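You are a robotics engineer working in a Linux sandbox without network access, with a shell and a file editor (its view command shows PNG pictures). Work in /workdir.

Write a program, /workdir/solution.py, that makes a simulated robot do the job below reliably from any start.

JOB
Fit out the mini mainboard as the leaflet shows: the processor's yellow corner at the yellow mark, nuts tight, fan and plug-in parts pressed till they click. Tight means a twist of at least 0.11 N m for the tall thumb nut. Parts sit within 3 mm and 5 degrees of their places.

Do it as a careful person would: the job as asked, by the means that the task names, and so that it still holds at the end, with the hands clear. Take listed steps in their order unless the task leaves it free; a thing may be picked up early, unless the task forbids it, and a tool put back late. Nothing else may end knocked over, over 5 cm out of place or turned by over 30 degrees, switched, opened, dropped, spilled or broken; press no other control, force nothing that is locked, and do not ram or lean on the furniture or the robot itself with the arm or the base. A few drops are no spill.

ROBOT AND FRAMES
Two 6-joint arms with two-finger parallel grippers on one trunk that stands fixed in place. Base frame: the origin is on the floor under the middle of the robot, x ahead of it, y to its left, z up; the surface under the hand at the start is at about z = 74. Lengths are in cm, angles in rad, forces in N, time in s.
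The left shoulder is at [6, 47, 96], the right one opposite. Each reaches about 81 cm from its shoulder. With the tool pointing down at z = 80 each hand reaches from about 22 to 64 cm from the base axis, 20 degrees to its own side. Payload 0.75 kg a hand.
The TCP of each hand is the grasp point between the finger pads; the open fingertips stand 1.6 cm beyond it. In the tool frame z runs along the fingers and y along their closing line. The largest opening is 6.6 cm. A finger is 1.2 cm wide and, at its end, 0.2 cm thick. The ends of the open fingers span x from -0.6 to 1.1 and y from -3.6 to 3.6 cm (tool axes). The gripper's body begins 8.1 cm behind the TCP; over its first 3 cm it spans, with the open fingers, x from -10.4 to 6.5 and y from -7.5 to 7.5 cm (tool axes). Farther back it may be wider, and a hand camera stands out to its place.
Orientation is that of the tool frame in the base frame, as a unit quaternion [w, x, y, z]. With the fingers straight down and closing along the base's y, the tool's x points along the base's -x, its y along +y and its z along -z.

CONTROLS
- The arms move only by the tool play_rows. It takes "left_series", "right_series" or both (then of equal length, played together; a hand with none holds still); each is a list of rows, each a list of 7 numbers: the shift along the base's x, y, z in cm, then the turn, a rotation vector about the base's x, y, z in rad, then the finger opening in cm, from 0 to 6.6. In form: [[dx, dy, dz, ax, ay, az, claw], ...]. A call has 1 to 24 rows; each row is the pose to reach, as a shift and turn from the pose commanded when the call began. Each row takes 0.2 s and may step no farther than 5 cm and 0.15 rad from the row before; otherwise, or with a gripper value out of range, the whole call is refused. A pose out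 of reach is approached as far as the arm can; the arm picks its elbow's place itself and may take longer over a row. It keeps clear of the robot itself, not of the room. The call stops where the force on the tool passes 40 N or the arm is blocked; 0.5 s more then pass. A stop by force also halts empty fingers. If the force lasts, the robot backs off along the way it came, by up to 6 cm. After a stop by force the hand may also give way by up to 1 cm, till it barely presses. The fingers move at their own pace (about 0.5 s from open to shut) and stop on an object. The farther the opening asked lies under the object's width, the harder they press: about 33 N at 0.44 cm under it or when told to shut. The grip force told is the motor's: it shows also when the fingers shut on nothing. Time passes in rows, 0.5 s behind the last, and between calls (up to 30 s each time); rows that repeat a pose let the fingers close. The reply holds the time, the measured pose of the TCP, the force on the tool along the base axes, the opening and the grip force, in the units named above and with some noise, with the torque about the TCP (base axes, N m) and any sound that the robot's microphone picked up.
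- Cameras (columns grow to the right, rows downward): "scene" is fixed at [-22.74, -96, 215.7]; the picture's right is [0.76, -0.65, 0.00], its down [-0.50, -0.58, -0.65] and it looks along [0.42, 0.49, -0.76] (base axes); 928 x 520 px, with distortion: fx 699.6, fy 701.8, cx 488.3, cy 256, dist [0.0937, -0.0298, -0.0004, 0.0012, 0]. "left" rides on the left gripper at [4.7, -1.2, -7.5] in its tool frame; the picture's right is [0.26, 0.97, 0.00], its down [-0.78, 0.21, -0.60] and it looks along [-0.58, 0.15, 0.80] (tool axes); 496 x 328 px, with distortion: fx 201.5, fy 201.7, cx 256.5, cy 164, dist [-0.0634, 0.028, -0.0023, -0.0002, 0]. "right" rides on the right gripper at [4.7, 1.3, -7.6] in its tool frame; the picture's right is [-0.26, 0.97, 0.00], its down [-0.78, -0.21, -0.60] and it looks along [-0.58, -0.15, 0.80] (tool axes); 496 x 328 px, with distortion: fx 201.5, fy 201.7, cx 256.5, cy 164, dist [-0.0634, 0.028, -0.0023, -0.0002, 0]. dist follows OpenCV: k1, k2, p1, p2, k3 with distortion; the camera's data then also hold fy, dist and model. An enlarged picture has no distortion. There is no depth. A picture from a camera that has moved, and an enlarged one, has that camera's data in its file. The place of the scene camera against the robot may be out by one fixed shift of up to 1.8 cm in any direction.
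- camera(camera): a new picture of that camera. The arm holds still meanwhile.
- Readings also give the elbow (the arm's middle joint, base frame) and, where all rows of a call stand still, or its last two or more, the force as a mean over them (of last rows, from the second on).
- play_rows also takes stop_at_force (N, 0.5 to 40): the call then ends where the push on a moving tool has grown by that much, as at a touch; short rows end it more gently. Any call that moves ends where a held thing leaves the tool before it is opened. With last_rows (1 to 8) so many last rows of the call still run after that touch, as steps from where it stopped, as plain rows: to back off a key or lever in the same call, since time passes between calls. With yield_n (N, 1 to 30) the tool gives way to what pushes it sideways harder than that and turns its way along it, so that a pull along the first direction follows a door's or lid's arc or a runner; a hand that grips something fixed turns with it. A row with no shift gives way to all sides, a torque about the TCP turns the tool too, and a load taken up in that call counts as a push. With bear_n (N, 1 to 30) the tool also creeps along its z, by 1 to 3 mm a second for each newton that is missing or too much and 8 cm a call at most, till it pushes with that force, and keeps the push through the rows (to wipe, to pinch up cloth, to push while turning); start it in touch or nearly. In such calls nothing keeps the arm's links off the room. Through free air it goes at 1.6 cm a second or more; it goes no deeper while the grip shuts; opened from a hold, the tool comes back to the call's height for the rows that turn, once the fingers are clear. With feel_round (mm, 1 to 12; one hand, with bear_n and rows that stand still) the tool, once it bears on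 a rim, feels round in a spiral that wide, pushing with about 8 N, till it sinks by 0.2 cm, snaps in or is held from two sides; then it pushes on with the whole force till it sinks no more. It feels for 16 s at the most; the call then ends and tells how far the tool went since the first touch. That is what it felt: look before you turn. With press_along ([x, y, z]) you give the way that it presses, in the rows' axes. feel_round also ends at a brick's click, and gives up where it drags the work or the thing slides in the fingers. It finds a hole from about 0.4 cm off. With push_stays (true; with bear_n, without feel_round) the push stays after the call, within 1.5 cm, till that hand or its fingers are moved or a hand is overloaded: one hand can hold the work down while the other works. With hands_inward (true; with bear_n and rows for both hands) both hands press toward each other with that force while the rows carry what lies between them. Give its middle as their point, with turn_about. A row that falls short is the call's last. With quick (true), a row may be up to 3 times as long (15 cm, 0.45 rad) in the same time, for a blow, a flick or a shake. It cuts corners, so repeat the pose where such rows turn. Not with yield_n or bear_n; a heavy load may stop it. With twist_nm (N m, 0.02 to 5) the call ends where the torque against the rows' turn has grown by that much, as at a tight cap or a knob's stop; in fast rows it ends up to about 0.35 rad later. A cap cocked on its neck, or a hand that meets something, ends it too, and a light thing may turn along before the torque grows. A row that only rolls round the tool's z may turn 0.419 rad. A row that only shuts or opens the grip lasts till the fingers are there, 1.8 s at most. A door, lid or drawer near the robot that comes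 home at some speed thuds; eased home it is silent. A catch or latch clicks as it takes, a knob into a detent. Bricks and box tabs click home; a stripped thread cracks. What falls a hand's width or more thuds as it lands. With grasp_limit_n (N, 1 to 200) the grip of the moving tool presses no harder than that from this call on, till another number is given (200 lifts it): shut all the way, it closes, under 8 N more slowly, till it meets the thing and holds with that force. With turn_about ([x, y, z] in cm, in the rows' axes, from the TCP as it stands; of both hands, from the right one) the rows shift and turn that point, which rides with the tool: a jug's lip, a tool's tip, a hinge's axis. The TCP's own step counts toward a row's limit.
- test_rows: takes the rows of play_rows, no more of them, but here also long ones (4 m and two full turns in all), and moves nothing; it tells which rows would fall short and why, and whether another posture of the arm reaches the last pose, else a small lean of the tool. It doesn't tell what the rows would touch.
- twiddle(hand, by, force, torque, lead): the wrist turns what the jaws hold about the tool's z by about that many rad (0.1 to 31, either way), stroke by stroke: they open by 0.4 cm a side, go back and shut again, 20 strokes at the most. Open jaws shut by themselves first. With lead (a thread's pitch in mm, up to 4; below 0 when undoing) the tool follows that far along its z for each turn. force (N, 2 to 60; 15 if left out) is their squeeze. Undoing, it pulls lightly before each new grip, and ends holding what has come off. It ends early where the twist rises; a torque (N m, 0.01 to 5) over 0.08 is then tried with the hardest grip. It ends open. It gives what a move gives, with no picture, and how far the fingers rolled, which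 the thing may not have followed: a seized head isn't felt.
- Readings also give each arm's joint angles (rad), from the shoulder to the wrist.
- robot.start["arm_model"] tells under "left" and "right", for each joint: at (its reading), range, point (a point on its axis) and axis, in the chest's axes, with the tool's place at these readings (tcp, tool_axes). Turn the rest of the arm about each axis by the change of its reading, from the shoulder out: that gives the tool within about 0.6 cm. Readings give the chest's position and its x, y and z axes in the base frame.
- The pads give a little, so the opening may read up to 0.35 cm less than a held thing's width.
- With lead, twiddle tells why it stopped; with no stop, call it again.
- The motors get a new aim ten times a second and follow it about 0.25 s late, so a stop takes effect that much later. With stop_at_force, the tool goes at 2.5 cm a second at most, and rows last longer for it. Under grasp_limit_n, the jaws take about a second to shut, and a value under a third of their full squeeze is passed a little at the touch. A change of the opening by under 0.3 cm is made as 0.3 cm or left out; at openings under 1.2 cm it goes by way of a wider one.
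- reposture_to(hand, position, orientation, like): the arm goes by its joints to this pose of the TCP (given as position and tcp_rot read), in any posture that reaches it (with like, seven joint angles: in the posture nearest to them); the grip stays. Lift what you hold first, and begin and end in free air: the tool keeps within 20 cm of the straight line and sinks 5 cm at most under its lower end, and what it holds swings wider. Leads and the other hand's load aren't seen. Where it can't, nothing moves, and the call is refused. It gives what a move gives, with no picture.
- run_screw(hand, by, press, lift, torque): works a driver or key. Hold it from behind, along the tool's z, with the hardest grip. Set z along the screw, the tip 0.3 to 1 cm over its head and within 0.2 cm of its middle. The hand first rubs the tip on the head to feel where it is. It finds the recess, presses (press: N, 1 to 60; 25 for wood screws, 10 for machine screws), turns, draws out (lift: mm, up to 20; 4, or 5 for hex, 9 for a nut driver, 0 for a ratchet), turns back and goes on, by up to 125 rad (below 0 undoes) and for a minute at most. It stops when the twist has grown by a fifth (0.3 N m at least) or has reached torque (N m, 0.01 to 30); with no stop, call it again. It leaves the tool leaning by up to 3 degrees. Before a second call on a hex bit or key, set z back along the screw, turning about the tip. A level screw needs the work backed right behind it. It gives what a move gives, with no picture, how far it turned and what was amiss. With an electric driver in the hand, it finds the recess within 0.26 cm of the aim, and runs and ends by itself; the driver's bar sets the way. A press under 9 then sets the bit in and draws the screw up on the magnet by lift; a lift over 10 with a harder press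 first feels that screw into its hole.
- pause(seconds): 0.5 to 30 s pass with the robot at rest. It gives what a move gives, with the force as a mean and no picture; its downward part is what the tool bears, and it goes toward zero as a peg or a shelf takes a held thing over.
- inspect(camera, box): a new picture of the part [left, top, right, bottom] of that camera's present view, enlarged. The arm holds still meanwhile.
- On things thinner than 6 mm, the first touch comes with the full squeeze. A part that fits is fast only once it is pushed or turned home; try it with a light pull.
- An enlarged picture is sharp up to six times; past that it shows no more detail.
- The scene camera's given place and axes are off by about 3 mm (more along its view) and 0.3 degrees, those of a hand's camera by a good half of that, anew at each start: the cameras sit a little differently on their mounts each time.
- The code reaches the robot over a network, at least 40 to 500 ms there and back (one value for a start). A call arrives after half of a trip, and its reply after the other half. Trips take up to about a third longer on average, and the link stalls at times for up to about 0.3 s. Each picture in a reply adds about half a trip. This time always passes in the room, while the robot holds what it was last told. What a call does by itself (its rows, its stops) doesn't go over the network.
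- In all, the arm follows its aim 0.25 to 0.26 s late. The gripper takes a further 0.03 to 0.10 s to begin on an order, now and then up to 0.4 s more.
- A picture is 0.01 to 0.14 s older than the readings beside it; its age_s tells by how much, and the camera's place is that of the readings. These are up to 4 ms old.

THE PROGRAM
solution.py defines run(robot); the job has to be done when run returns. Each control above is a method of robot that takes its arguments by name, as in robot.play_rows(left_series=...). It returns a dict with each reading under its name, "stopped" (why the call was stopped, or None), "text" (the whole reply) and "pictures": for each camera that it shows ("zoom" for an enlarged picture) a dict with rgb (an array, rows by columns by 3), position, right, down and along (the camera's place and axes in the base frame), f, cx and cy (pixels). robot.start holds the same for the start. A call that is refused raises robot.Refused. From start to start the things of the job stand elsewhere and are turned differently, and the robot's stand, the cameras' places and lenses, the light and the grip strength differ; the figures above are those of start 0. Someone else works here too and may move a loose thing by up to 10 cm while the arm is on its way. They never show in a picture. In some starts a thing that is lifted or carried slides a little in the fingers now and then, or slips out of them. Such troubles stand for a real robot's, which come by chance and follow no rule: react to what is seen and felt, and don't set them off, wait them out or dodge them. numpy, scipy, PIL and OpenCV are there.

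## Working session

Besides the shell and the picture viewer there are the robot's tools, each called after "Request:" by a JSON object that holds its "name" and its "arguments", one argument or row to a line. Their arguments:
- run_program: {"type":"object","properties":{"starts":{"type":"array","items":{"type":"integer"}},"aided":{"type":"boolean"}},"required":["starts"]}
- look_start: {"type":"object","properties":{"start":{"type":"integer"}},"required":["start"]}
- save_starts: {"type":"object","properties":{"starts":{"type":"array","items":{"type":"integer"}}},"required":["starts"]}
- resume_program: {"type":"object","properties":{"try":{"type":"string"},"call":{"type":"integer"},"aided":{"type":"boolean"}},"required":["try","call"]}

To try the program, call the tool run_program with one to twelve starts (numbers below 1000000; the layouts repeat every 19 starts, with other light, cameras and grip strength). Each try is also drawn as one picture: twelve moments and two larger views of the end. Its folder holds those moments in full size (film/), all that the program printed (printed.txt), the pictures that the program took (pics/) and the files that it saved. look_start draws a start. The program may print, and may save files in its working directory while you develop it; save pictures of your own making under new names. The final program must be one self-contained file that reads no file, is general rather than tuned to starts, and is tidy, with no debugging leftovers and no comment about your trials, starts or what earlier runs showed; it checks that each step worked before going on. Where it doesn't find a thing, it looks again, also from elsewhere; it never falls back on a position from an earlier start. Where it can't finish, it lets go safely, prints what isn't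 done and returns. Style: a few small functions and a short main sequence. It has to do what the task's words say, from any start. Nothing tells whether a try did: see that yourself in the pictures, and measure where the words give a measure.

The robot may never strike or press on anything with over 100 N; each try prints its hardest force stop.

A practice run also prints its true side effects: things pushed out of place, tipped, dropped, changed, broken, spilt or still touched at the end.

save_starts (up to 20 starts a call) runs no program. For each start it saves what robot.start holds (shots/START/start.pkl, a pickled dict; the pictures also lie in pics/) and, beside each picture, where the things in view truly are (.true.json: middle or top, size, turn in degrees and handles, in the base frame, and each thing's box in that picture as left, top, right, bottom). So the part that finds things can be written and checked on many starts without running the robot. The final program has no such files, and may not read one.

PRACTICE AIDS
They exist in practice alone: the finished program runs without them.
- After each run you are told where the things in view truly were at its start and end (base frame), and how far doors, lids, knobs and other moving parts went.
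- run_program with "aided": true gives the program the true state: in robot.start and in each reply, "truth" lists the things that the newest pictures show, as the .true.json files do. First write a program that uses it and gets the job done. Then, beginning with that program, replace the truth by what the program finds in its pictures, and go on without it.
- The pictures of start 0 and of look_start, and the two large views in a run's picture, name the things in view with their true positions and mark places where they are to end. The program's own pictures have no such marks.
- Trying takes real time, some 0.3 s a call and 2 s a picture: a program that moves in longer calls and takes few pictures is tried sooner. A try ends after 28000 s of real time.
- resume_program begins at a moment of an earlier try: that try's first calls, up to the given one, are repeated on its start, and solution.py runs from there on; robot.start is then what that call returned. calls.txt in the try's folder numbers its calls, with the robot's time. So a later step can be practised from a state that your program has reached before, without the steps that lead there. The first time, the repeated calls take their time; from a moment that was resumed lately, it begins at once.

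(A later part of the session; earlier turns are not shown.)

```bash
cd /workdir && cat src/6_cal* src/7_world* src/8_plan*
```

```text
OUTLOOKS = [(20, .15), (27, .2), (33, .28), (38, .42), (42, .6)]  # x, lean
BOARD_VIEWS = [(0, .2, 27), (.7, .1, 24), (-.7, .1, 24), (-.5, .3, 20), (.4, .3, 20), (0, 0, 19), (1.3, -.1, 21),
               (-1.3, -.1, 21)]  # turn, lean, distance


def outlook(hand, number, aside=(0, 0, 0)):
    x, lean = OUTLOOKS[number]
    return upright(np.add([x, 30 * hand.sign, 108], aside), 0, lean) @ pose(turn=Z * .26 * hand.sign)


def aimed(hand, target, turn, lean, distance):
    """A tool pose, well over the bench and within reach, from which the camera sees the target beyond the fingers."""
    yaw = hand.bearing(target)
    eye = upright((0, 0, 0), yaw + turn, lean) @ hand.mount
    T = upright(target - unit(eye[:3, 2] - .3 * eye[:3, 1]) * distance - eye[:3, 3], yaw + turn, lean)
    T[2, 3] = max(T[2, 3], TABLE + 10)
    while hand.joints(T)[1] > 1.05:
        T = shifted(T, -spin(Z, yaw) @ X)
    return T


def bench_grey(view, white):
    pixels = view.rgb.reshape(-1, 3) * white
    grey = (np.ptp(pixels, axis=1) < .22 * pixels.max(1)) & (pixels.max(1) > 80) & (pixels.max(1) < 215)
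    return np.median(pixels[grey], 0)


def fit_mount(hand):
    """Finds the camera's true place on the gripper from the fingers, at three openings. Tells whether it did."""
    views, sky = [], ([box(0, 0, 900, 900, 30, 31, (1, 1, 1), (1, 1, 1))], np.eye(4))
    for opening in (1.5, 4, OPEN):
        hand.grip(opening)
        view = hand.look(apply(hand.pose, np.array([[0, y, z] for y in (-4.2, 4.2) for z in (-2.5, 2.5)])))
        view.T, view.covers, view.shape = hand.given_mount, [], finger_shape(hand.width)
        views.append(view)
    T, share = fit(None, np.eye(4), np.array([.2, .2, .2, .004, .004, .004]), views, [sky], rounds=4)
    hand.mount = inv(T) @ hand.given_mount
    return share > .6


def greenest(view):
    area = grid(np.arange(26, 60, CELL), np.arange(-28, 28, CELL), [TABLE + 1.4])[:, :, 0]
    backdrop = Backdrop(view, [BENCH])
    backdrop.seek([box(0, 0, 1, 1, 0, 1, GREEN)], glare=0)
    heat = cv2.GaussianBlur(np.maximum(vote([backdrop], area), 0), (0, 0), 5 / CELL, borderType=cv2.BORDER_CONSTANT)
    return area.reshape(-1, 3)[heat.argmax()]


def board_in(view, tool, parts=()):
    """Tries the board, with the parts on it, in every turn at the greenest place of a view."""
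    solids, centre = [*BOARD, *parts], levelled(pose(greenest(view)), TABLE)
    tries = []
    for turn in turns(16):
        T = centre @ turn
        doubt = np.hstack([spread_about(T, tool, .5, .03), np.diag([1., 1., 0, 0, 0, .12])[:, [0, 1, 5]]])
        tries.append(fit(solids, T, doubt, [view], [BENCH], 4))
    T = max(tries, key=lambda t: t[1])[0]
    tries = [fit(solids, T @ turn, spread_about(T @ turn, T, .4, .03), [view], [BENCH], 4) for turn in turns(4)]
    return max(tries, key=lambda t: t[1])


def locate_board(hand, parts=()):
    """Looks for the board from afar and then from near by."""
    for number in (1, 2, 0):
        hand.swing(outlook(hand, number))
        centre = greenest(hand.snap())
        hand.swing(aimed(hand, centre, *BOARD_VIEWS[0]))
        T, share = board_in(hand.look(around(centre, 17)), hand.pose, parts)
        if share > .55:
            return T
    raise Setback("the board wasn't found")


def fit_offsets(hands, sightings, board):
    """Finds the joint offsets of the arms and the board's pose that explain all sightings of the board."""
    def place(x):
        return nudged(levelled(board, TABLE), np.r_[x[0], x[1], 0, 0, 0, x[2]])

    def misfit(x):
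        rows = [x[:3] / (5, 5, .2), x[3:] / .04]
        for hand, q, seen in sightings:
            tool = forward(hand.side, q + x[3:].reshape(-1, 6)[hands.index(hand)])
            rows.append(offset(tool, place(x) @ inv(seen)) / (.06, .06, .06, .004, .004, .004))
        return np.concatenate(rows)

    x = least_squares(misfit, np.zeros(3 + 6 * len(hands)), loss='soft_l1', f_scale=3).x
    for hand, offsets in zip(hands, x[3:].reshape(-1, 6)):
        hand.offsets = offsets
    return place(x)


def calibrate(hands):
    """Learns the cameras' colours and mounts, and the arms' offsets from views of the board. Gives the board's pose."""
    for hand in hands:
        hand.swing(hand.home)
    sightings = []
    for hand in hands:
        for number in (1, 2, 3):
            hand.swing(outlook(hand, number))
            hand.white = bench_grey(hand.snap((.3, 0), .4), hand.white)
            if fit_mount(hand):
                break
        board = locate_board(hand)
        for count, place in enumerate(BOARD_VIEWS):
            if count:
                hand.swing(aimed(hand, board[:3, 3] + Z, *place))
            view = hand.look(corners(BOARD[:1], board))
            T, share = fit(BOARD, board, spread_about(board, hand.pose, *((.9, .05), (.4, .02))[count > 2]), [view], [BENCH], 6)
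            sightings += [(hand, hand.q, inv(hand.pose) @ T)] * int(share > .55)
            board = fit_offsets(hands, sightings, board)
        hand.swing(hand.home)
        if sum(seer is hand for seer, *_ in sightings) < 5:
            raise Setback(f"the {hand.side} arm couldn't be calibrated")
    return board
TILES = [((0, 0), 1), ((0, 0), .4), ((.3, 0), .4), ((.6, 0), .4)]


class Thing:
    """A part or a rack. `T` is its pose on the bench, or in the tool while it is held, or on the board once it is there."""

    def __init__(self, kind, T):
        self.kind, self.solids, self.T = kind, SHAPES[kind], T


class World:
    """What is known about the bench."""

    def __init__(self, robot):
        self.hands = [Hand(robot, side) for side in SHOULDERS]
        self.board = self.table = None
        self.fixed, self.loose, self.mounted, self.due = [], [], [], []
        self.board_lost, self.thing_lost, self.setbacks = False, True, 0

    def other(self, hand):
        return self.hands[hand is self.hands[0]]

    def parts(self, board, but=None):
        return [(thing.solids, board @ thing.T) for thing in self.mounted if thing is not but]

    def scene(self, but=None):
        return [*self.fixed, (BOARD, self.board), *self.parts(self.board, but),
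                *((thing.solids, thing.T) for thing in self.loose if thing is not but)]


def register(world, hand, views, start=None):
    """The board's pose as these views from one place show it, and the share of its edges found."""
    board = levelled(world.board, TABLE) if start is None else start
    doubt = spread_about(board, hand.pose, *((.4, .015) if start is None else (.1, .006)))
    return fit(BOARD, board, doubt, views, [(BENCH[0], board), *world.parts(board)], 5 if start is None else 3)


def overlook(world, hand, aside):
    """Views of one hand's half of the bench. Those that show the board are set right by it."""
    views = []
    hand.grip(1.2)
    for number in range(len(OUTLOOKS)):
        travel(world, hand, outlook(hand, number, aside))
        new = [hand.snap(*tile) for tile in TILES]
        board, share = register(world, hand, new)
        for view in new if share > .6 else ():
            right = levelled(world.board, TABLE) @ inv(board)
            view.T, view.covers = right @ view.T, [(solids, right @ T) for solids, T in view.covers]
        views += new
    travel(world, hand, hand.home)
    return views


def furnish(world, views):
    """Finds the bench's edges and the leaflet on its stand."""
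    world.table = find_table(views[::len(TILES)])
    leaflet = world.table @ pose(X * 30.2)
    for doubt, some in (((1.5, 2.5, 0, 0, 0, .03), views[::len(TILES)]), ((.5, .5, 0, 0, 0, .01), views)):
        leaflet, _ = fit(SHAPES['leaflet'], leaflet, np.array(doubt), some, [BENCH], 5)
    world.fixed = [([box(TABLE_DEPTH / 2, 0, TABLE_DEPTH / 2 - 1.2, TABLE_HALF - 1.2, -2, -.3, (1, 1, 1))], world.table),
                   ([box(TABLE_DEPTH + 3, 0, 3, 90, 0, 80)], world.table), (hidden(SHAPES['leaflet'], .4), leaflet)]


def take_stock(world, views):
    """Finds the racks and all parts that aren't on the board yet."""
    before, world.loose = world.loose, []
    backdrops = [Backdrop(view, world.scene()) for view in views]
    area = apply(world.table, grid(np.arange(0, TABLE_DEPTH, CELL), np.arange(-TABLE_HALF, TABLE_HALF, CELL), [0])[:, :, 0])
    kinds = [step.kind for step in world.due if step not in world.mounted] + ['memory rack', 'peg rack', 'stand']
    for kind in sorted(kinds, key=list(LIES).index):
        hints = [thing.T for thing in before if thing.kind == kind]
        hints += [thing.T @ hint for thing in world.loose for hint in HINTS.get((thing.kind, kind), ())]
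        T, share = find(backdrops, kind, area, world.scene(), hints)
        if share > .45:
            world.loose.append(Thing(kind, T))
            for backdrop in backdrops:
                backdrop.add([(SHAPES[kind], T)])


def survey(world):
    aside = CHANCE.uniform(-2, 2, 3) * bool(world.fixed)
    views = [view for hand in world.hands for view in overlook(world, hand, aside)]
    if not world.fixed:
        furnish(world, views)
    take_stock(world, views)
    world.thing_lost = False
Hold = namedtuple('Hold', 'frame width half_across half_high leans')
Part = namedtuple('Part', 'fold holds rim inside free rest clicks')


def hold(yaw, width, low, high, half_across=9., leans=np.linspace(-.8, .8, 11)):
    """A band on two opposite faces of a part within which the fingertips may lie."""
    return Hold(pose(Z * (low + high) / 2, Z * yaw), width, half_across, (high - low) / 2, leans)


def square_holds(width, low, high):
    return [hold(0, width, low, high), hold(np.pi / 2, width, low, high)]


ALL_ROUND = np.linspace(-np.pi, np.pi, 40, endpoint=False)
PARTS = {  # heights over the seat: a miss lands at `rim`, a hit gets below `inside`, is let go at `free` and stays below `rest`
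    'processor': Part(1, square_holds(3.16, .22, .58), .19, .1, 0, .04, False),
    'heat sink': Part(2, square_holds(2.6, .55, 1.69), .25, .19, 0, .17, True),
    'drive': Part(2, [hold(0, 2.2, .55, 1.2)], .25, .19, 0, .17, True),
    'radio': Part(2, [hold(0, 2.8, .35, .6), hold(np.pi / 2, 1.6, .35, .6)], .25, .19, 0, .17, True),
    'spacer': Part(24, [hold(0, 1.23, .3, 1.2, .55, ALL_ROUND)], 2.6, 2.3, 1.5, .1, False),
    'cooler': Part(2, [hold(np.pi / 2, 5.4, 1.7, 2.79)], 1.4, 1.1, .2, .1, False),
    'nut': Part(24, [hold(0, 1.97, 1.95, 3.45, .7, ALL_ROUND), Hold(pose(Z * 1.65, X * np.pi / 2), 3.3, .55, .5, [0])],
                1.24, 1.05, .65, .8, False),
    'fan': Part(4, [hold(0, 5, .45, 1.2)], .23, .18, 0, .17, True),
    'memory': Part(2, [hold(np.pi / 2, .68, 1.9, 3.2)], .74, .41, 0, .37, True)}
PLAY = .9  # how much wider than a part the fingers open
NUT_OPENING, PITCH = 3.1, .07


def grasp(hold, lean, flip=0):
    """The tool's pose in a part's frame, with the fingertips as deep in the hold as they may go."""
    c, s = abs(np.cos(lean)) + 1e-9, abs(np.sin(lean)) + 1e-9
    depth = min((hold.half_across - c / 2) / s, (hold.half_high - s / 2) / c)
    return hold.frame @ upright((0, 0, 0), 0, lean) @ pose(Z * (depth - TIP), Z * flip) @ inv(FINGERS)


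def gripper_points(opening):
    """Points on the gripper in the tool frame, each with the number of the margin that it should keep."""
    depths = TIP - np.array([0, .4, .9, 1.5, 2.2, 3, 4, 5.1, 6, 6.8])
    half, inner, outer = (np.interp(-depths, -FINGER_LEVELS[:, 0], FINGER_LEVELS[:, k]) for k in (1, 2, 3))
    fingers = [np.c_[u * half, side * (y + opening / 2), depths]
               for u in np.linspace(-1, 1, 5) for y in (inner, outer) for side in (-1, 1)]
    body = [grid(*(np.linspace(a, b, int((b - a) / 2.6) + 2) for a, b in zip(*solid.corners[[0, -1]]))).reshape(-1, 3)
            for solid in GRIPPER]
    points = np.vstack([apply(FINGERS, np.vstack(fingers)), *body])
    return points, 1 + (points[:, 2] < -1) + (points[:, 2] < -5.5)


def strain(hand, poses):
    """How awkward each tool pose is for the arm; infinite where it is out of reach."""
    q = np.array([hand.joints(shifted(poses, Z * up)) for up in (0, 5)])
    within = ((q > (-2.5, -1.5, .35, -2.4, .25, -2.9)) & (q < (2.5, 1.15, 2.9, 2.4, 2.05, 2.9))).all((0, 2))
    return np.where(within, np.maximum(q[0, :, 1] - .8, 0) * .5 + .05 * q[0, :, 3] ** 2 + .01 * q[0, :, 5] ** 2, np.inf)


def crowding(relief, poses, opening):
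    """How near the gripper comes to things in each tool pose; infinite where it would be well within them."""
    points, margins = gripper_points(opening)
    within, near = relief.depth(poses, points, 0), relief.depth(poses, points, margins)
    return np.where(within < 1, np.clip(near, 0, 1) + 8 * np.maximum(within, 0), np.inf)


def tilt(poses):
    return np.arccos(np.clip(-poses[..., 2, 2], -1, 1))


def costs(hands, relief, poses, opening, care):
    """The cost of each tool pose for each hand. `care` weighs a leaning tool."""
    total = np.full((len(hands), len(poses)), np.inf)
    some = np.flatnonzero((tilt(poses) < 1) & (np.abs(poses[:, 2, 1]) < .4))
    total[:, some] = [strain(hand, poses[some]) for hand in hands]
    some = np.flatnonzero(np.isfinite(total).any(0))
    total[:, some] += care[some] * tilt(poses[some]) ** 2 + 4 * poses[some, 2, 1] ** 2 + crowding(relief, poses[some], opening)
    return total


def free_spots(world, relief, radius):
    """Clear places on the bench where a part can be put down to be taken anew."""
    spots = apply(world.table, grid(np.arange(radius + 2, 32, 1.5), np.arange(-42, 42, 1.5), [0]).reshape(-1, 3))
    disc = grid(*[np.linspace(-1, 1, 13)] * 2, [0]).reshape(-1, 3)
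    disc = disc[np.linalg.norm(disc, axis=1) <= 1] * (radius + .8)
    spots, chosen = spots[relief.at(spots[:, None] + disc, 3).max(1) < TABLE + 1.2], []
    while len(spots) and len(chosen) < 10:
        chosen.append(spots[np.linalg.norm((spots - [30, 0, TABLE]) * (1.5, 1, 0), axis=1).argmin()])
        spots = spots[np.linalg.norm(spots - chosen[-1], axis=1) > 6]
    return chosen


class Route:
    """The cheapest way to bring a part to its seat: by one grasp, or by several with stops on the bench between them."""
    STOP = .7

    def __init__(self, world, step):
        self.world, part, solids = world, PARTS[step.kind], step.solids
        self.relief, self.twins = Relief(world.scene()), turns(part.fold)
        self.grasps = [(np.array([grasp(hold, lean, flip) for lean in hold.leans for flip in (0, np.pi)]), hold.width)
                       for hold in part.holds]
        rests = list(turns(24 // part.fold, part.fold) @ resting(solids))
        rests += list(turns(12) @ resting(solids, SIDE)) * (part.fold > 4)
        radius = np.linalg.norm(corners(solids, rests[-1])[:, :2], axis=1).max()
        self.places = np.array([shifted(levelled(world.board, TABLE) @ step.T, Z * part.free)]
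                               + [shifted(rest, spot) for spot in free_spots(world, self.relief, radius) for rest in rests])
        self.care = 1 + (np.arange(len(self.places)) == 0)
        cost = self.rate(self.relief, self.places, self.grasps, self.care).min(2)
        self.after_place = np.where(self.care > 1, 0, np.inf)
        for _ in range(4):
            self.after_grasp = (cost + self.after_place[:, None]).min(1)
            self.after_place[1:] = (cost + self.after_grasp[:, None]).min((0, 2))[1:] + self.STOP

    def rate(self, relief, places, grasps, care):
        """Costs by hand, place, twin of the part's pose there, and grasp."""
        rated = []
        for poses, width in grasps:
            tools = places[:, None, None] @ self.twins[:, None] @ poses
            cost = costs(self.world.hands, relief, tools.reshape(-1, 4, 4), width + PLAY, np.repeat(care, tools[0].size // 16))
            rated.append(cost.reshape(-1, *tools.shape[:3]))
        return np.concatenate(rated, -1)

    def take(self, thing):
        """The cost, the hand, the tool's pose in the part's frame and the width of the best grasp on a loose part."""
        relief = Relief(self.world.scene(thing), min(TABLE, corners(thing.solids, thing.T)[:, 2].min()))
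        tools = self.twins[:, None] @ np.concatenate([poses for poses, _ in self.grasps])
        cost = self.rate(relief, thing.T[None], self.grasps, [1])[:, 0] + self.after_grasp[:, None]
        cost += [.1 * np.minimum(angle(hand.pose, thing.T @ tools) * 8, 2) for hand in self.world.hands]
        cost += CHANCE.uniform(0, .15 * self.world.setbacks, cost.shape[::2])[:, None]
        hand, twin, number = np.unravel_index(cost.argmin(), cost.shape)
        widths = [width for poses, width in self.grasps for _ in poses]
        return cost.min(), self.world.hands[hand], tools[twin, number], widths[number]

    def put(self, hand, seat=True):
        """Whether the held part can go to its seat now, and the pose in which it is best let go."""
        grasps = [(inv(hand.held.T)[None], hand.width)]
        cost = self.rate(self.relief, self.places, grasps, self.care)[self.world.hands.index(hand), ..., 0]
        cost += (self.after_place if seat else np.where(self.care > 1, np.inf, 0))[:, None]
        if np.isinf(cost.min()):
            raise Setback(f'there is no place to put the {hand.held.kind}')
        place, twin = np.unravel_index(cost.argmin(), cost.shape)
        return place == 0, self.places[place] @ self.twins[twin]


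def best_press(world, step):
    """The hand and the tool's pose, in the part's frame, with which the shut fingers press on the middle of its top."""
    tools, top = [], corners(step.solids)[:, 2].max()
    for hold in PARTS[step.kind].holds:
        for lean in hold.leans:
            for twin in turns(2):
                T = twin @ levelled(hold.frame, 0) @ upright((0, 0, 0), 0, lean)
                tools.append(shifted(T, Z * top - apply(T, np.array([-.5 * np.sign(round(lean, 2)), 0, TIP]))) @ inv(FINGERS))
    poses = world.board @ step.T @ np.array(tools)
    cost = costs(world.hands, Relief(world.scene(step)), poses, 0, np.full(len(poses), 2))
    cost += [.1 * angle(hand.pose, poses) for hand in world.hands]
    hand, number = np.unravel_index(cost.argmin(), cost.shape)
    if np.isinf(cost.min()):
        raise Setback(f"the {step.kind} can't be pressed")
    return world.hands[hand], tools[number]


def best_stroke(world, step):
    """The hand and the row of tool poses, in the nut's frame, that turn it farthest with the least lean."""
    relief, best = Relief(world.scene(step)), (-np.inf, None, None)
    for lean in np.linspace(-.8, .8, 17):
        tools = turns(48)[::-1] @ grasp(hold(0, 0, 2.45, 3.3), lean)
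        poses = world.board @ step.T @ tools
        for hand, cost in zip(world.hands, costs(world.hands, relief, poses, NUT_OPENING, np.zeros(len(poses)))):
            q = hand.joints(poses)
            smooth = (cost < .9) & (np.roll(cost, -1) < .9) & (np.abs(np.roll(q, -1, 0) - q).max(1) < .35)
            lengths = [np.argmin([*np.roll(smooth, -first), False]) for first in range(len(poses))]
            worth = min(max(lengths), 22) / 22 - abs(lean) - .05 * (lean < 0) - .3 * cost[np.argmax(lengths)]
            if max(lengths) > 3 and worth > best[0]:
                best = worth, hand, np.roll(tools, -np.argmax(lengths), 0)[:max(lengths) + 1]
    if best[1] is None:
        raise Setback("the nut can't be turned")
    return best[1:]
```

```bash
cd /workdir && cat src/9_moves* src/9b* src/9c*; cat t40.py t41.py sv.py
```

```text
def between(hand, A, B, step):
    """Joint angles, one set a row, that lead from one tool pose to another."""
    start, end = hand.joints(A), hand.joints(B)
    rows = max(np.linalg.norm(A[:3, 3] - B[:3, 3]) / step, np.abs(end - start).max() / .135, angle(A, B) / .135)
    return list(np.linspace(start, end, int(rows) + 2)[1:])


def travel(world, hand, T):
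    """Moves to a pose: straight up, across where the gripper and its load clear everything, and straight down."""
    points, relief, start = gripper_points(hand.opening)[0], Relief(world.scene()), hand.true(hand.wanted)
    if hand.held:
        load = corners(hand.held.solids)
        points = np.vstack([points, apply(hand.held.T, grid(*np.linspace(load.min(0), load.max(0), 7).T).reshape(-1, 3))])
    ways = []
    for extra, vias in (0, []), (3, []), (7, []), (3, [hand.home]), (10, [hand.home]):
        up, down = (shifted(end, Z * (np.clip(relief.depth(end[None], points, 3)[0] + 1.2, 0, 12) + extra)) for end in (start, T))
        across = [q for A, B in zip([up, *vias], [*vias, down]) for q in between(hand, A, B, 3.5)]
        ways.append((max(relief.depth(hand.true(np.array(across)), points, 3).max(), -.5), up, across, down))
    _, up, across, down = min(ways, key=lambda way: way[0])
    hand.trim = np.zeros(6)
    hand.play([*between(hand, start, up, 1.8), hand.joints(up), *across, hand.joints(down), *between(hand, down, T, 1.5)])


def park(world, hand):
    if np.linalg.norm(hand.pose[:3, 3] - hand.home[:3, 3]) > 3:
        travel(world, hand, hand.home)


def approach(world, hand, T):
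    """Brings one hand to a pose over the board and the other to where it can watch."""
    watcher = world.other(hand)
    if np.linalg.norm(hand.pose[:3, 3] - T[:3, 3]) > 12:
        park(world, watcher)
    travel(world, hand, T)
    post = aimed(watcher, T[:3, 3] * (1, 1, 0) + Z * (TABLE + 2), 0, .6, 38)
    if np.linalg.norm(watcher.pose[:3, 3] - post[:3, 3]) > 3:
        travel(world, watcher, post)


def yellowness(views, T):
    """How yellow the views are where the processor's yellow corner would be."""
    spot = apply(T, np.array([[-1., -1, .58], [-1.2, -.7, .58], [-.7, -1.2, .58]]))
    seen = [view.colours(view.project(spot)[None])[0][view.sharpness(spot) > 0] for view in views]
    red, green, blue = np.log(np.vstack(seen + [np.ones((1, 3))]) + .05).mean(0)
    return (red + green) / 2 - blue


def identify(world, thing, T, views):
    """Fits a loose part in close views, and settles the quarter turns that its outline leaves open."""
    scene, count = world.scene(thing), {'processor': 4, 'heat sink': 2, 'cooler': 2}.get(thing.kind, 1)
    tries = [fit(thing.solids, T @ turn, doubt_of(thing.kind, T @ turn, .2, .25), views, scene, 4) for turn in turns(4)[:count]]
    return max(tries, key=lambda t: t[1] + 3 * (thing.kind == 'processor' and yellowness(views, t[0])))


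def review(world, hand, thing):
    """Looks at a loose part and its neighbours from close by, and corrects their poses. Gives the views."""
    centre = middle(thing.solids, thing.T)
    views = [hand.look(around(centre, 11))]
    board, share = register(world, hand, views)
    world.board = board if share > .6 else world.board
    for other in world.loose:
        if other is not thing and np.linalg.norm(corners(other.solids, other.T) - centre, axis=1).min() < 8:
            T, share = fit(other.solids, other.T, doubt_of(other.kind, other.T, .3, .2), views, world.scene(other), 4)
            other.T = T if share > .6 else other.T
    T, share = fit(thing.solids, thing.T, doubt_of(thing.kind, thing.T, .5, .4), views, world.scene(thing), 5)
    for searched in (False, True):
        if share > .45:
            views[1:] = [hand.look(corners(hidden(thing.solids, .6), T))]
            T, share = identify(world, thing, T, views)
        if share > .55:
            thing.T = T
            return views
        if not searched:
            area = grid(*[np.arange(-12, 12, CELL)] * 2, [0])[:, :, 0] + (*centre[:2], TABLE)
            T, share = find([Backdrop(views[0], world.scene(thing))], thing.kind, area, world.scene(thing))
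    world.thing_lost = True
    raise Setback(f"the {thing.kind} isn't where it was seen")


def hover(world, step):
    """Brings a hand over the handiest part for a step, and plans the grasp on what it sees from there."""
    route, things = Route(world, step), [thing for thing in world.loose if thing.kind == step.kind]
    if not things:
        world.thing_lost = True
        raise Setback(f'no {step.kind} was found')
    thing = min(things, key=lambda thing: route.take(thing)[0])
    looked = None
    for _ in range(5):
        cost, hand, tool, width = route.take(thing)
        T = thing.T @ tool
        if np.isinf(cost):
            break
        if looked is hand and angle(T, hand.pose) < .3 and np.linalg.norm(T[:3, 3] - hand.pose[:3, 3]) < 9:
            return hand, thing, tool, width, views
        park(world, world.other(hand))
        travel(world, hand, shifted(T, 3.5 * Z - 3.5 * T[:3, 2]))
        hand.grip(min(width + 3, OPEN))
        looked, views = hand, review(world, hand, thing)
    raise Setback(f'no way was found to take the {step.kind}')


def fetch(world, step):
    """Takes a part for a step, and lifts it."""
    hand, thing, tool, width, views = hover(world, step)
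    hand.grip(min(width + PLAY, OPEN))
    tips = apply(thing.T @ tool @ FINGERS, Z * TIP)[2]
    above = corners(thing.solids, thing.T)[:, 2].max() - tips + 1.1
    hand.go(shifted(thing.T @ tool, Z * max(above, 4)))
    hand.settle(shifted(thing.T @ tool, Z * above), .2)
    views.append(hand.look(corners(hidden(thing.solids, .4), thing.T)))
    T, share = fit(thing.solids, thing.T, doubt_of(thing.kind, thing.T, .15, .2), views[1:], world.scene(thing), 4)
    if share < .45:
        raise Setback(f'the {thing.kind} has moved')
    thing.T = T
    if np.abs(hand.settle(T @ tool, .09)).max() > .4:
        raise Setback(f"the fingers didn't get down to the {thing.kind}")
    in_tool = inv(hand.pose) @ T
    hand.grip(0)
    if not -.3 < hand.width - width < .2:
        raise Setback(f"the {thing.kind} wasn't gripped as planned")
    world.loose.remove(thing)
    hand.held, thing.T, thing.width = thing, shifted(in_tool, -Y * apply(in_tool, middle(thing.solids))[1]), hand.width
    hand.go(shifted(hand.pose, Z * 4), .8)
    return hand


def fit_held(world, hand, views):
    """Corrects the pose of the held part, which may have slid or tilted between the fingers."""
    thing, T = hand.held, hand.pose @ hand.held.T
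    doubt = spread_about(T, hand.pose @ pose(Z * 1.2), (.22, .06, .22), (.015, .07, .02))
    T, share = fit(thing.solids, T, doubt, views, [(BENCH[0], world.board), *world.scene()], 5)
    if share < .35:
        raise Setback(f"the {thing.kind} wasn't seen in the fingers")
    thing.T = inv(hand.pose) @ T


def let_go(hand):
    """Opens the fingers without load on them and draws them up. Gives the part, with its pose on the bench."""
    hand.push(0 * Z)
    thing, hand.held = hand.held, None
    thing.T = hand.pose @ thing.T
    hand.grip(min(thing.width + PLAY, OPEN))
    hand.go(shifted(hand.pose, Z * 4), .8)
    return thing


def lay_down(world, hand, place):
    """Sets the held part down on a free spot of the bench."""
    park(world, world.other(hand))
    travel(world, hand, shifted(place @ inv(hand.held.T), Z * 2))
    fit_held(world, hand, [hand.look(corners(hidden(hand.held.solids, .5), hand.pose @ hand.held.T))])
    T = place @ inv(hand.held.T)
    hand.settle(shifted(T, Z * 1), .15)
    hand.go(shifted(T, Z * -.45), .2)
    world.loose.append(let_go(hand))
def sight_board(world, seer, point, covers):
    """A wide view of a place on the board, the board's pose in it and the share of its edges found."""
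    view = seer.look(around(point, 8))
    view.covers += covers
    return view, *register(world, seer, [view])


def check_board(world, hand, point):
    """Corrects the working hand's idea of the board. Gives the view."""
    covers = [(hidden(hand.held.solids, .15), hand.pose @ hand.held.T)] if hand.held else []
    view, board, share = sight_board(world, hand, point, covers)
    if share < .5:
        world.board_lost = True
        raise Setback("the board isn't where it was")
    world.board = board
    return view


def close_views(world, hand, solids, seat):
    """Close views of a part, held or on its seat, from both hands. They are set by the board, in the working hand's frame."""
    wide, watcher, views = check_board(world, hand, apply(world.board, seat[:3, 3])), world.other(hand), []
    load, gripper = wide.covers[1:], [(finger_shape(hand.width, .1, None), hand.pose), (GRIPPER, hand.pose)]
    frame = corners(hidden(solids, .4), world.board @ seat)
    frame = np.vstack([frame, *(corners(*cover) for cover in load)])
    for seer, covers in (hand, []), (watcher, gripper):
        board, share = world.board, 1
        if seer is watcher:
            wide, board, share = sight_board(world, watcher, frame.mean(0), load + covers)
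        if share > .5:
            close = seer.look(apply(board @ inv(world.board), frame))
            close.covers += covers + load
            board, _ = register(world, seer, [wide, close], board)
            world.board = board if seer is hand else world.board
            close.T, close.covers = world.board @ inv(board) @ close.T, close.covers[:1 + len(covers)]
            views.append(close)
    return views


def misplacement(solids, seat, T):
    """How far a part stands aside of its seat, and how high its highest corner stands over its place there."""
    d = corners(solids, inv(seat) @ T) - corners(solids)
    return np.linalg.norm((inv(seat) @ T)[:2, 3]), d[:, 2].max()


def inspect(world, hand, step, height, tolerance):
    """Measures how high a part stands over its seat. One that isn't on its seat counts as loose again."""
    views, seat = close_views(world, hand, step.solids, step.T), world.board @ step.T
    T = shifted(seat, Z * height)
    T, share = fit(step.solids, T, np.array([.1, .1, .15, .03, .03, .02]), views, [(BENCH[0], world.board), *world.scene(step)], 5)
    aside, lift = misplacement(step.solids, seat, T)
    if share < .45 or aside > .17 or lift > tolerance or step.kind == 'processor' and yellowness(views, T) < .1:
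        world.mounted.remove(step)
        world.loose.append(Thing(step.kind, T))
        raise Setback(f"the {step.kind} doesn't sit on its seat")
    return (inv(seat) @ T)[2, 3]


def peck(hand, goal, part):
    """Lines the held part up over its goal, by the joints that swing it sideways, and dips it with the others."""
    T, still = goal @ inv(hand.held.T), [0, 3, 5]
    out = spin(Z, hand.bearing(T[:3, 3] - WRIST * T[:3, 2])) @ X
    across, reach = np.cross(Z, out), np.abs(corners(hand.held.solids)[:, :2]).max() * .6 * (part.fold < 24)
    start, end = hand.joints(shifted(T, Z * (part.rim + .45) - out * .1)), hand.joints(shifted(T, Z * part.rim))
    start[still] = end[still]
    above, bias = hand.true(start), np.zeros(2)
    hand.settle(above, .15)
    for again in range(8):
        end[still] = hand.q[still]
        landing = hand.true(end) @ hand.held.T
        miss = np.array([across @ (landing - goal)[:3, 3], offset(goal, landing)[5]])
        if np.hypot(*miss * (1, reach)) < .035:
            break
        bias -= .4 * miss * bool(again)
        aim = goal @ pose(turn=Z * bias[1]) @ inv(goal) @ shifted(above, across * bias[0])
        hand.play([hand.joints(shifted(aim, (across + Z) * back)) for back in (.6, .6, .48, .36, .24, .12, 0)])
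    start[still] = end[still] = hand.q[still]
    hand.play(list(np.linspace(start, end + (end - start) * (part.rim - part.inside + .2) / .45, 5)[1:]))
    return (hand.pose @ hand.held.T - goal)[:3, 3]


def sunk_in(world, hand, seat, part):
    """Takes a part that seems to have entered farther in, and tells whether it truly is in."""
    if part.free:
        hand.wanted = hand.q
        hand.go(shifted(world.board @ seat @ inv(hand.held.T), Z * part.free), .3)
        return (hand.pose @ hand.held.T - world.board @ seat)[2, 3] < (part.free + part.inside) / 2
    hand.push(-Z * (14 if part.clicks else 5))
    hand.push(-Z * 2)
    fit_held(world, hand, close_views(world, hand, hand.held.solids, seat))
    return misplacement(hand.held.solids, world.board @ seat, hand.pose @ hand.held.T)[1] < part.inside + .03


def insert(world, hand, step, place):
    """Feels the held part into its seat and lets it go there."""
    part, thing = PARTS[step.kind], hand.held
    seat = step.T @ min(turns(part.fold), key=lambda twin: angle(world.board @ step.T @ twin, place))
    approach(world, hand, shifted(world.board @ seat @ inv(thing.T), Z * (part.rim + 6)))
    check_board(world, hand, place[:3, 3])
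    hand.heard = False
    for attempt in range(15):
        if attempt % 3 == 0:
            hand.go(shifted(world.board @ seat @ inv(thing.T), Z * (part.rim + 1.1)), 1)
            fit_held(world, hand, close_views(world, hand, thing.solids, seat))
            bias = np.zeros(3)
        miss = peck(hand, shifted(world.board @ seat, bias + CHANCE.normal(size=3) * (1, 1, 0) * min(.01 * attempt, .05)), part)
        if miss[2] < part.inside and sunk_in(world, hand, seat, part):
            let_go(hand)
            world.mounted.append(step)
            step.clicked = hand.heard
            return inspect(world, hand, step, part.rest / 2, part.rest + .07)
        bias -= np.clip(miss, -.1, .1) * (.4, .4, 0)
    raise Setback(f"the {step.kind} didn't go in")


def click_in(world, step):
    """Presses on a part with the fingertips, harder and harder, till it clicks."""
    hand, tool = best_press(world, step)
    approach(world, hand, shifted(world.board @ step.T @ tool, Z * 2.5))
    hand.grip(0)
    check_board(world, hand, apply(world.board, step.T[:3, 3]))
    T = world.board @ step.T @ tool
    hand.settle(shifted(T, Z * (PARTS[step.kind].rest + .5)), .08)
    hand.heard = False
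    hand.go(T, .25)
    for force in (10, 17, 22, 26, 30, 33):
        if not hand.heard:
            hand.push(-Z * force)
    hand.push(0 * Z)
    hand.go(shifted(T, Z * 3.5))
    hand.grip(4)
    if inspect(world, hand, step, 0, PARTS[step.kind].rest + .07) > (.1 if hand.heard else .05):
        raise Setback(f"the {step.kind} didn't click")


def stroke(hand, poses):
    """Grips the nut, turns it through the poses, lets go and turns back."""
    path = list(hand.joints(poses))
    if np.linalg.norm(hand.pose[:3, 3] - poses[0, :3, 3]) > .2:
        hand.settle(poses[0], .13)
    hand.grip(0)
    if not 1.6 < hand.width < 2.15:
        raise Setback("the nut wasn't gripped")
    hand.play(path[1:])
    hand.grip(NUT_OPENING)
    hand.play(path[-2::-1])


def tighten(world, step):
    """Screws a nut down with the hardest grip, and on till the fingers have slid round it for a turn."""
    hand, tools = best_stroke(world, step)
    sweep, due = (len(tools) - 1) * 2 * np.pi / 48, np.inf
    approach(world, hand, shifted(world.board @ step.T @ tools[0], Z * 3.5))
    for _ in range(9):
        hand.grip(NUT_OPENING)
        hand.go(shifted(world.board @ step.T @ tools[0], Z * 3))
        height = inspect(world, hand, step, .2, 1)
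        if due <= 0 and height < .06:
            return
        due = max(height, 0) / PITCH * 2 * np.pi + 7
        hand.settle(shifted(world.board @ step.T @ tools[0], Z * (height + 1.4)), .15)
        for _ in range(int(np.ceil(min(due, 15) / sweep))):
            stroke(hand, shifted(world.board @ step.T @ tools, Z * max(height - sweep * PITCH / 4 / np.pi, 0)))
            due, height = due - sweep, height - sweep * PITCH / 2 / np.pi
    raise Setback("the nut didn't go down")
def steps(board):
    """The leaflet's steps: each part with its seat on the board. The studs farthest from the robot come first."""
    studs = sorted(STUDS, key=lambda stud: -apply(board, np.r_[stud, 0])[0])
    seats = [('processor', SOCKET, 1.5), ('heat sink', (2.6, -6.2), 1.5), ('drive', (-3.6, -6.2), 1.5),
             ('radio', (-7.2, 1.2), 1.5), *(('spacer', stud, 1.36) for stud in studs), ('cooler', SOCKET, 2.1),
             *(('nut', stud, 2.72) for stud in studs), ('fan', SOCKET, 4.89), *(('memory', (x, .8), 1.5) for x in SLOTS)]
    return [Thing(kind, pose((*at, height))) for kind, at, height in seats]


def fit_part(world, step):
    """Brings a part to its seat, by way of stops on the bench if need be, and makes it fast."""
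    for _ in range(5):
        if step in world.mounted:
            break
        hand = next((hand for hand in world.hands if hand.held), None)
        if world.thing_lost and not hand:
            survey(world)
        hand = hand or fetch(world, step)
        at_seat, place = Route(world, step).put(hand)
        insert(world, hand, step, place) if at_seat else lay_down(world, hand, place)
    if step not in world.mounted:
        raise Setback(f"the {step.kind} didn't get to its seat")
    if step.kind == 'nut':
        tighten(world, step)
    elif PARTS[step.kind].clicks and not step.clicked:
        click_in(world, step)


def withdraw(world):
    """Frees the fingers of all but a part that they carry, and takes both hands home."""
    for hand in world.hands:
        hand.push(0 * Z)
        if hand.held and abs(hand.width - hand.held.width) > .3:
            hand.held, world.thing_lost = None, True
        if not hand.held:
            hand.grip(min(hand.width + PLAY, OPEN))
    for hand in world.hands:
        park(world, hand)
        hand.swing(hand.home)


def persist(world, task, *arguments):
    """Tries a task again after each setback, from a clean state. Tells whether it got done."""
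    for world.setbacks in range(8):
        try:
            if world.setbacks:
                withdraw(world)
            if world.board_lost:
                relocate(world)
            task(world, *arguments)
            return True
        except (Setback, world.hands[0].robot.Refused) as setback:
            print('Trying again, because', setback)
    return False


def relocate(world):
    """Finds the board anew with a free hand."""
    hand = next(hand for hand in world.hands if not hand.held)
    parts = [Solid(apply(T, s.corners), s.colour, s.sides) for solids, T in world.parts(np.eye(4)) for s in solids]
    world.board, world.board_lost = locate_board(hand, parts), False
    hand.swing(hand.home)


def prepare(world):
    world.board = calibrate(world.hands)
    world.due = steps(world.board)


def finish(world):
    """Puts down whatever is still held, and takes the hands away."""
    for hand in world.hands:
        if hand.held:
            lay_down(world, hand, Route(world, world.due[0]).put(hand, seat=False)[1])
        park(world, hand)


def run(robot):
    world = World(robot)
    if not persist(world, prepare):
        return print("Nothing is done: the board wasn't found.")
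    while world.due and persist(world, fit_part, world.due[0]):
        world.due.pop(0)
    persist(world, finish)
    print('Not done: ' + ', '.join(step.kind for step in world.due) if world.due else 'The board is fitted out.')
exec(open('sv.py').read())
import sys, time
for n in map(int, sys.argv[1:]):
    w=undump(f'tmp/world{n}.pkl'); w.setbacks=0; t0=time.time(); out=[]
    for h in w.hands: h.q=h.wanted=h.joints(h.home)
    for step in steps(w.board):
        s=step.kind[:3]+':'; things=[t for t in w.loose if t.kind==step.kind]
        if not things: out.append(s+'MISSING'); w.mounted.append(step); continue
        try:
            for leg in range(4):
                r=Route(w,step); things=[t for t in w.loose if t.kind==step.kind]; thing=min(things,key=lambda t:r.take(t)[0]); c,h,G,width=r.take(thing)
                if np.isinf(c): s+='NOGRASP'; w.loose.remove(thing); break
                cr=crowding(Relief(w.scene(thing)),(thing.T@G)[None],width+PLAY)[0]
                s+=f' {h.side[0].upper()}{np.degrees(tilt(thing.T@G)):.0f}'+(f'(c{cr:.1f})' if cr>.25 else '')
                w.loose.remove(thing); h.held=thing; thing.T=inv(G); h.width=width
                at,place=Route(w,step).put(h); h.held=None; thing.T=place; cr=crowding(Relief(w.scene()),(place@G)[None],width+PLAY)[0]
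                s+=f'>{np.degrees(tilt(place@G)):.0f}'+(f'(c{cr:.1f})' if cr>.25 else '')
                if at: break
                s+='^' if step.kind=='nut' and place[2,2]>.9 else '_'; w.loose.append(thing)
            w.mounted.append(step)
            if step.kind=='nut': h,tools=best_stroke(w,step); s+=f' [{h.side[0].upper()}{np.degrees(tilt(tools[0])):.0f} {(len(tools)-1)*.131:.1f}]'
            elif PARTS[step.kind].clicks: h,G=best_press(w,step); s+=f' [{h.side[0].upper()}{np.degrees(tilt(G)):.0f}]'
        except Setback as e: s+=f' !!{e}'
        out.append(s)
    print(n,w.board[:2,3].round(),round(time.time()-t0),'s',' '.join(out),flush=True)
exec(open('sv.py').read())
import sys
ims=[]
for a in sys.argv[1:]:
    n,kind=a.split(':'); w=undump(f'tmp/world{n}.pkl'); w.setbacks=0
    for h in w.hands: h.q=h.wanted=h.joints(h.home)
    for step in steps(w.board):
        if step.kind==kind: break
        w.mounted.append(step); w.loose.remove([t for t in w.loose if t.kind==step.kind][0])
    r=Route(w,step); print(a,'spots',len(r.places),'after_grasp',r.after_grasp.min(1))
    for t in w.loose:
        if t.kind!=kind: continue
        relief=Relief(w.scene(t)); tools=(t.T@r.twins[:,None]@np.concatenate([p for p,_ in r.grasps])).reshape(-1,4,4); tools=tools[(tilt(tools)<1.2)&(np.abs(tools[:,2,1])<.4)]
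        pts,m=gripper_points(r.grasps[0][1]+PLAY); print('  ',middle(t.solids,t.T),'yaw',round(np.degrees(np.arctan2(t.T[1,0],t.T[0,0]))),'dist',[round(np.linalg.norm((t.T[:3,3]-s)[:2])) for s in SHOULDERS.values()],round(r.take(t)[0],2))
        if np.isinf(r.take(t)[0]):
            d=relief.depth(tools,pts,0)
            for h in w.hands:
                q=h.joints(tools); o=np.argsort(q[:,1]+q[:,2]*-1)[:0]; 
                print('    ',h.side,[(round(np.degrees(tilt(tools[k]))),round(d[k],1),q[k].round(2).tolist()) for k in np.argsort(np.maximum(d,0)+3*np.maximum(q[:,1]-1.15,0)+3*np.maximum(.35-q[:,2],0))[:2]])
    hands,board,views,truth=load(int(n)); ims.append(ortho(views[:-16]))
save(ims,'tmp/a.png',2)
exec(open('/workdir/core.py').read()); exec(open('/workdir/devkit.py').read())
import glob
def load(n):
    hands, board, shots, truth = undump(glob.glob(f'/workdir/runs/04[4567]_start{n}/survey.pkl')[0])
    H = {h.side: h for h in hands}; views = []
    for s in shots:
        h = H[s['side']]; T = h.true(s['q']); v = View(s['picture'], T @ h.mount, h.white)
        v.covers = [(finger_shape(s['width'], .1, None), T)]; v.q = s['q']; v.side = s['side']; views.append(v)
    return hands, board, views, truth
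def free_mask(v):
    m = np.ones(v.rgb.shape[:2], np.uint8)
    for S, T in v.covers:
        for s in S:
            p = apply(T, s.corners); c = apply(inv(v.T), p)
            cv2.fillConvexPoly(m, cv2.convexHull(np.clip(v.project(p), -3000, 3000).astype(np.int32)), 0)
    return m
def ortho(views, z=74, s=6, x=(18, 84), y=(-62, 62)):
    gx, gy = np.meshgrid(np.arange(x[1], x[0], -1 / s), np.arange(y[1], y[0], -1 / s), indexing='ij'); P = np.stack([gx, gy, gx * 0 + z], -1)
    out = np.zeros(P.shape, np.float32); best = np.zeros(P.shape[:2])
    for v in views:
        px = v.project(P).astype(np.float32); ok = v.inside(px, 2) & (apply(inv(v.T), P)[..., 2] > 1)
        ok &= cv2.remap(free_mask(v), px, None, cv2.INTER_NEAREST) > 0
        d = P - v.T[:3, 3]; w = ok * v.f * (-unit(d)[..., 2]) ** 2 / np.linalg.norm(d, axis=-1)
        out = np.where((w > best)[..., None], v.colours(px), out); best = np.maximum(best, w)
    return np.clip(out * 150, 0, 255).astype('uint8')
def crop(v, p, r, size=400):
    c = v.project(np.array(p, float)); s = r * v.f / np.linalg.norm(p - v.T[:3, 3])
    M = np.array([[2 * s / size, 0, c[0] - s], [0, 2 * s / size, c[1] - s]])
    return cv2.warpAffine(raw(v), M, (size, size), flags=cv2.INTER_CUBIC | cv2.WARP_INVERSE_MAP)
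def seeing(views, p, margin=15):
    p = np.array(p, float); out = []
    for v in views:
        px = v.project(p)
        if v.inside(px, margin) and apply(inv(v.T), p)[2] > 1 and (margin < 0 or free_mask(v)[int(px[1]), int(px[0])]): out.append((-v.f / np.linalg.norm(p - v.T[:3, 3]), len(out), v))
    return [o[2] for o in sorted(out)]
```

```bash
cd /workdir && df -h . | tail -1; du -sh runs; ls runs | tail -5; d=$(ls -d runs/047* | head -1); ls $d $d/pics | head -40; head -12 $d/calls.txt; du -sh $d; nproc
```

```text
/dev/vda        252G  4.1G   78G   6% /
2.2G	runs
047_start48
047_start49
047_start50
047_start52
047_start55
runs/047_start38:
calls.txt
film
film.png
pics
printed.txt
solution.py
survey.pkl

runs/047_start38/pics:
000_left.json
000_left.png
000_right.json
000_right.png
000_scene.json
000_scene.png
004_zoom.json
004_zoom.png
005_zoom.json
005_zoom.png
006_zoom.json
006_zoom.png
008_zoom.json
008_zoom.png
010_zoom.json
010_zoom.png
011_zoom.json
011_zoom.png
012_zoom.json
012_zoom.png
013_zoom.json
013_zoom.png
015_zoom.json
015_zoom.png
016_zoom.json
016_zoom.png
017_zoom.json
017_zoom.png
018_zoom.json
018_zoom.png
1 1.8 s reposture_to
2 3.3 s reposture_to
3 4.8 s play_rows
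4 4.9 s inspect
5 5.0 s inspect
6 5.1 s inspect
7 5.2 s inspect
8 6.1 s play_rows
9 6.2 s inspect
10 6.3 s inspect
11 6.3 s inspect
12 6.4 s inspect
45M	runs/047_start38
2
```

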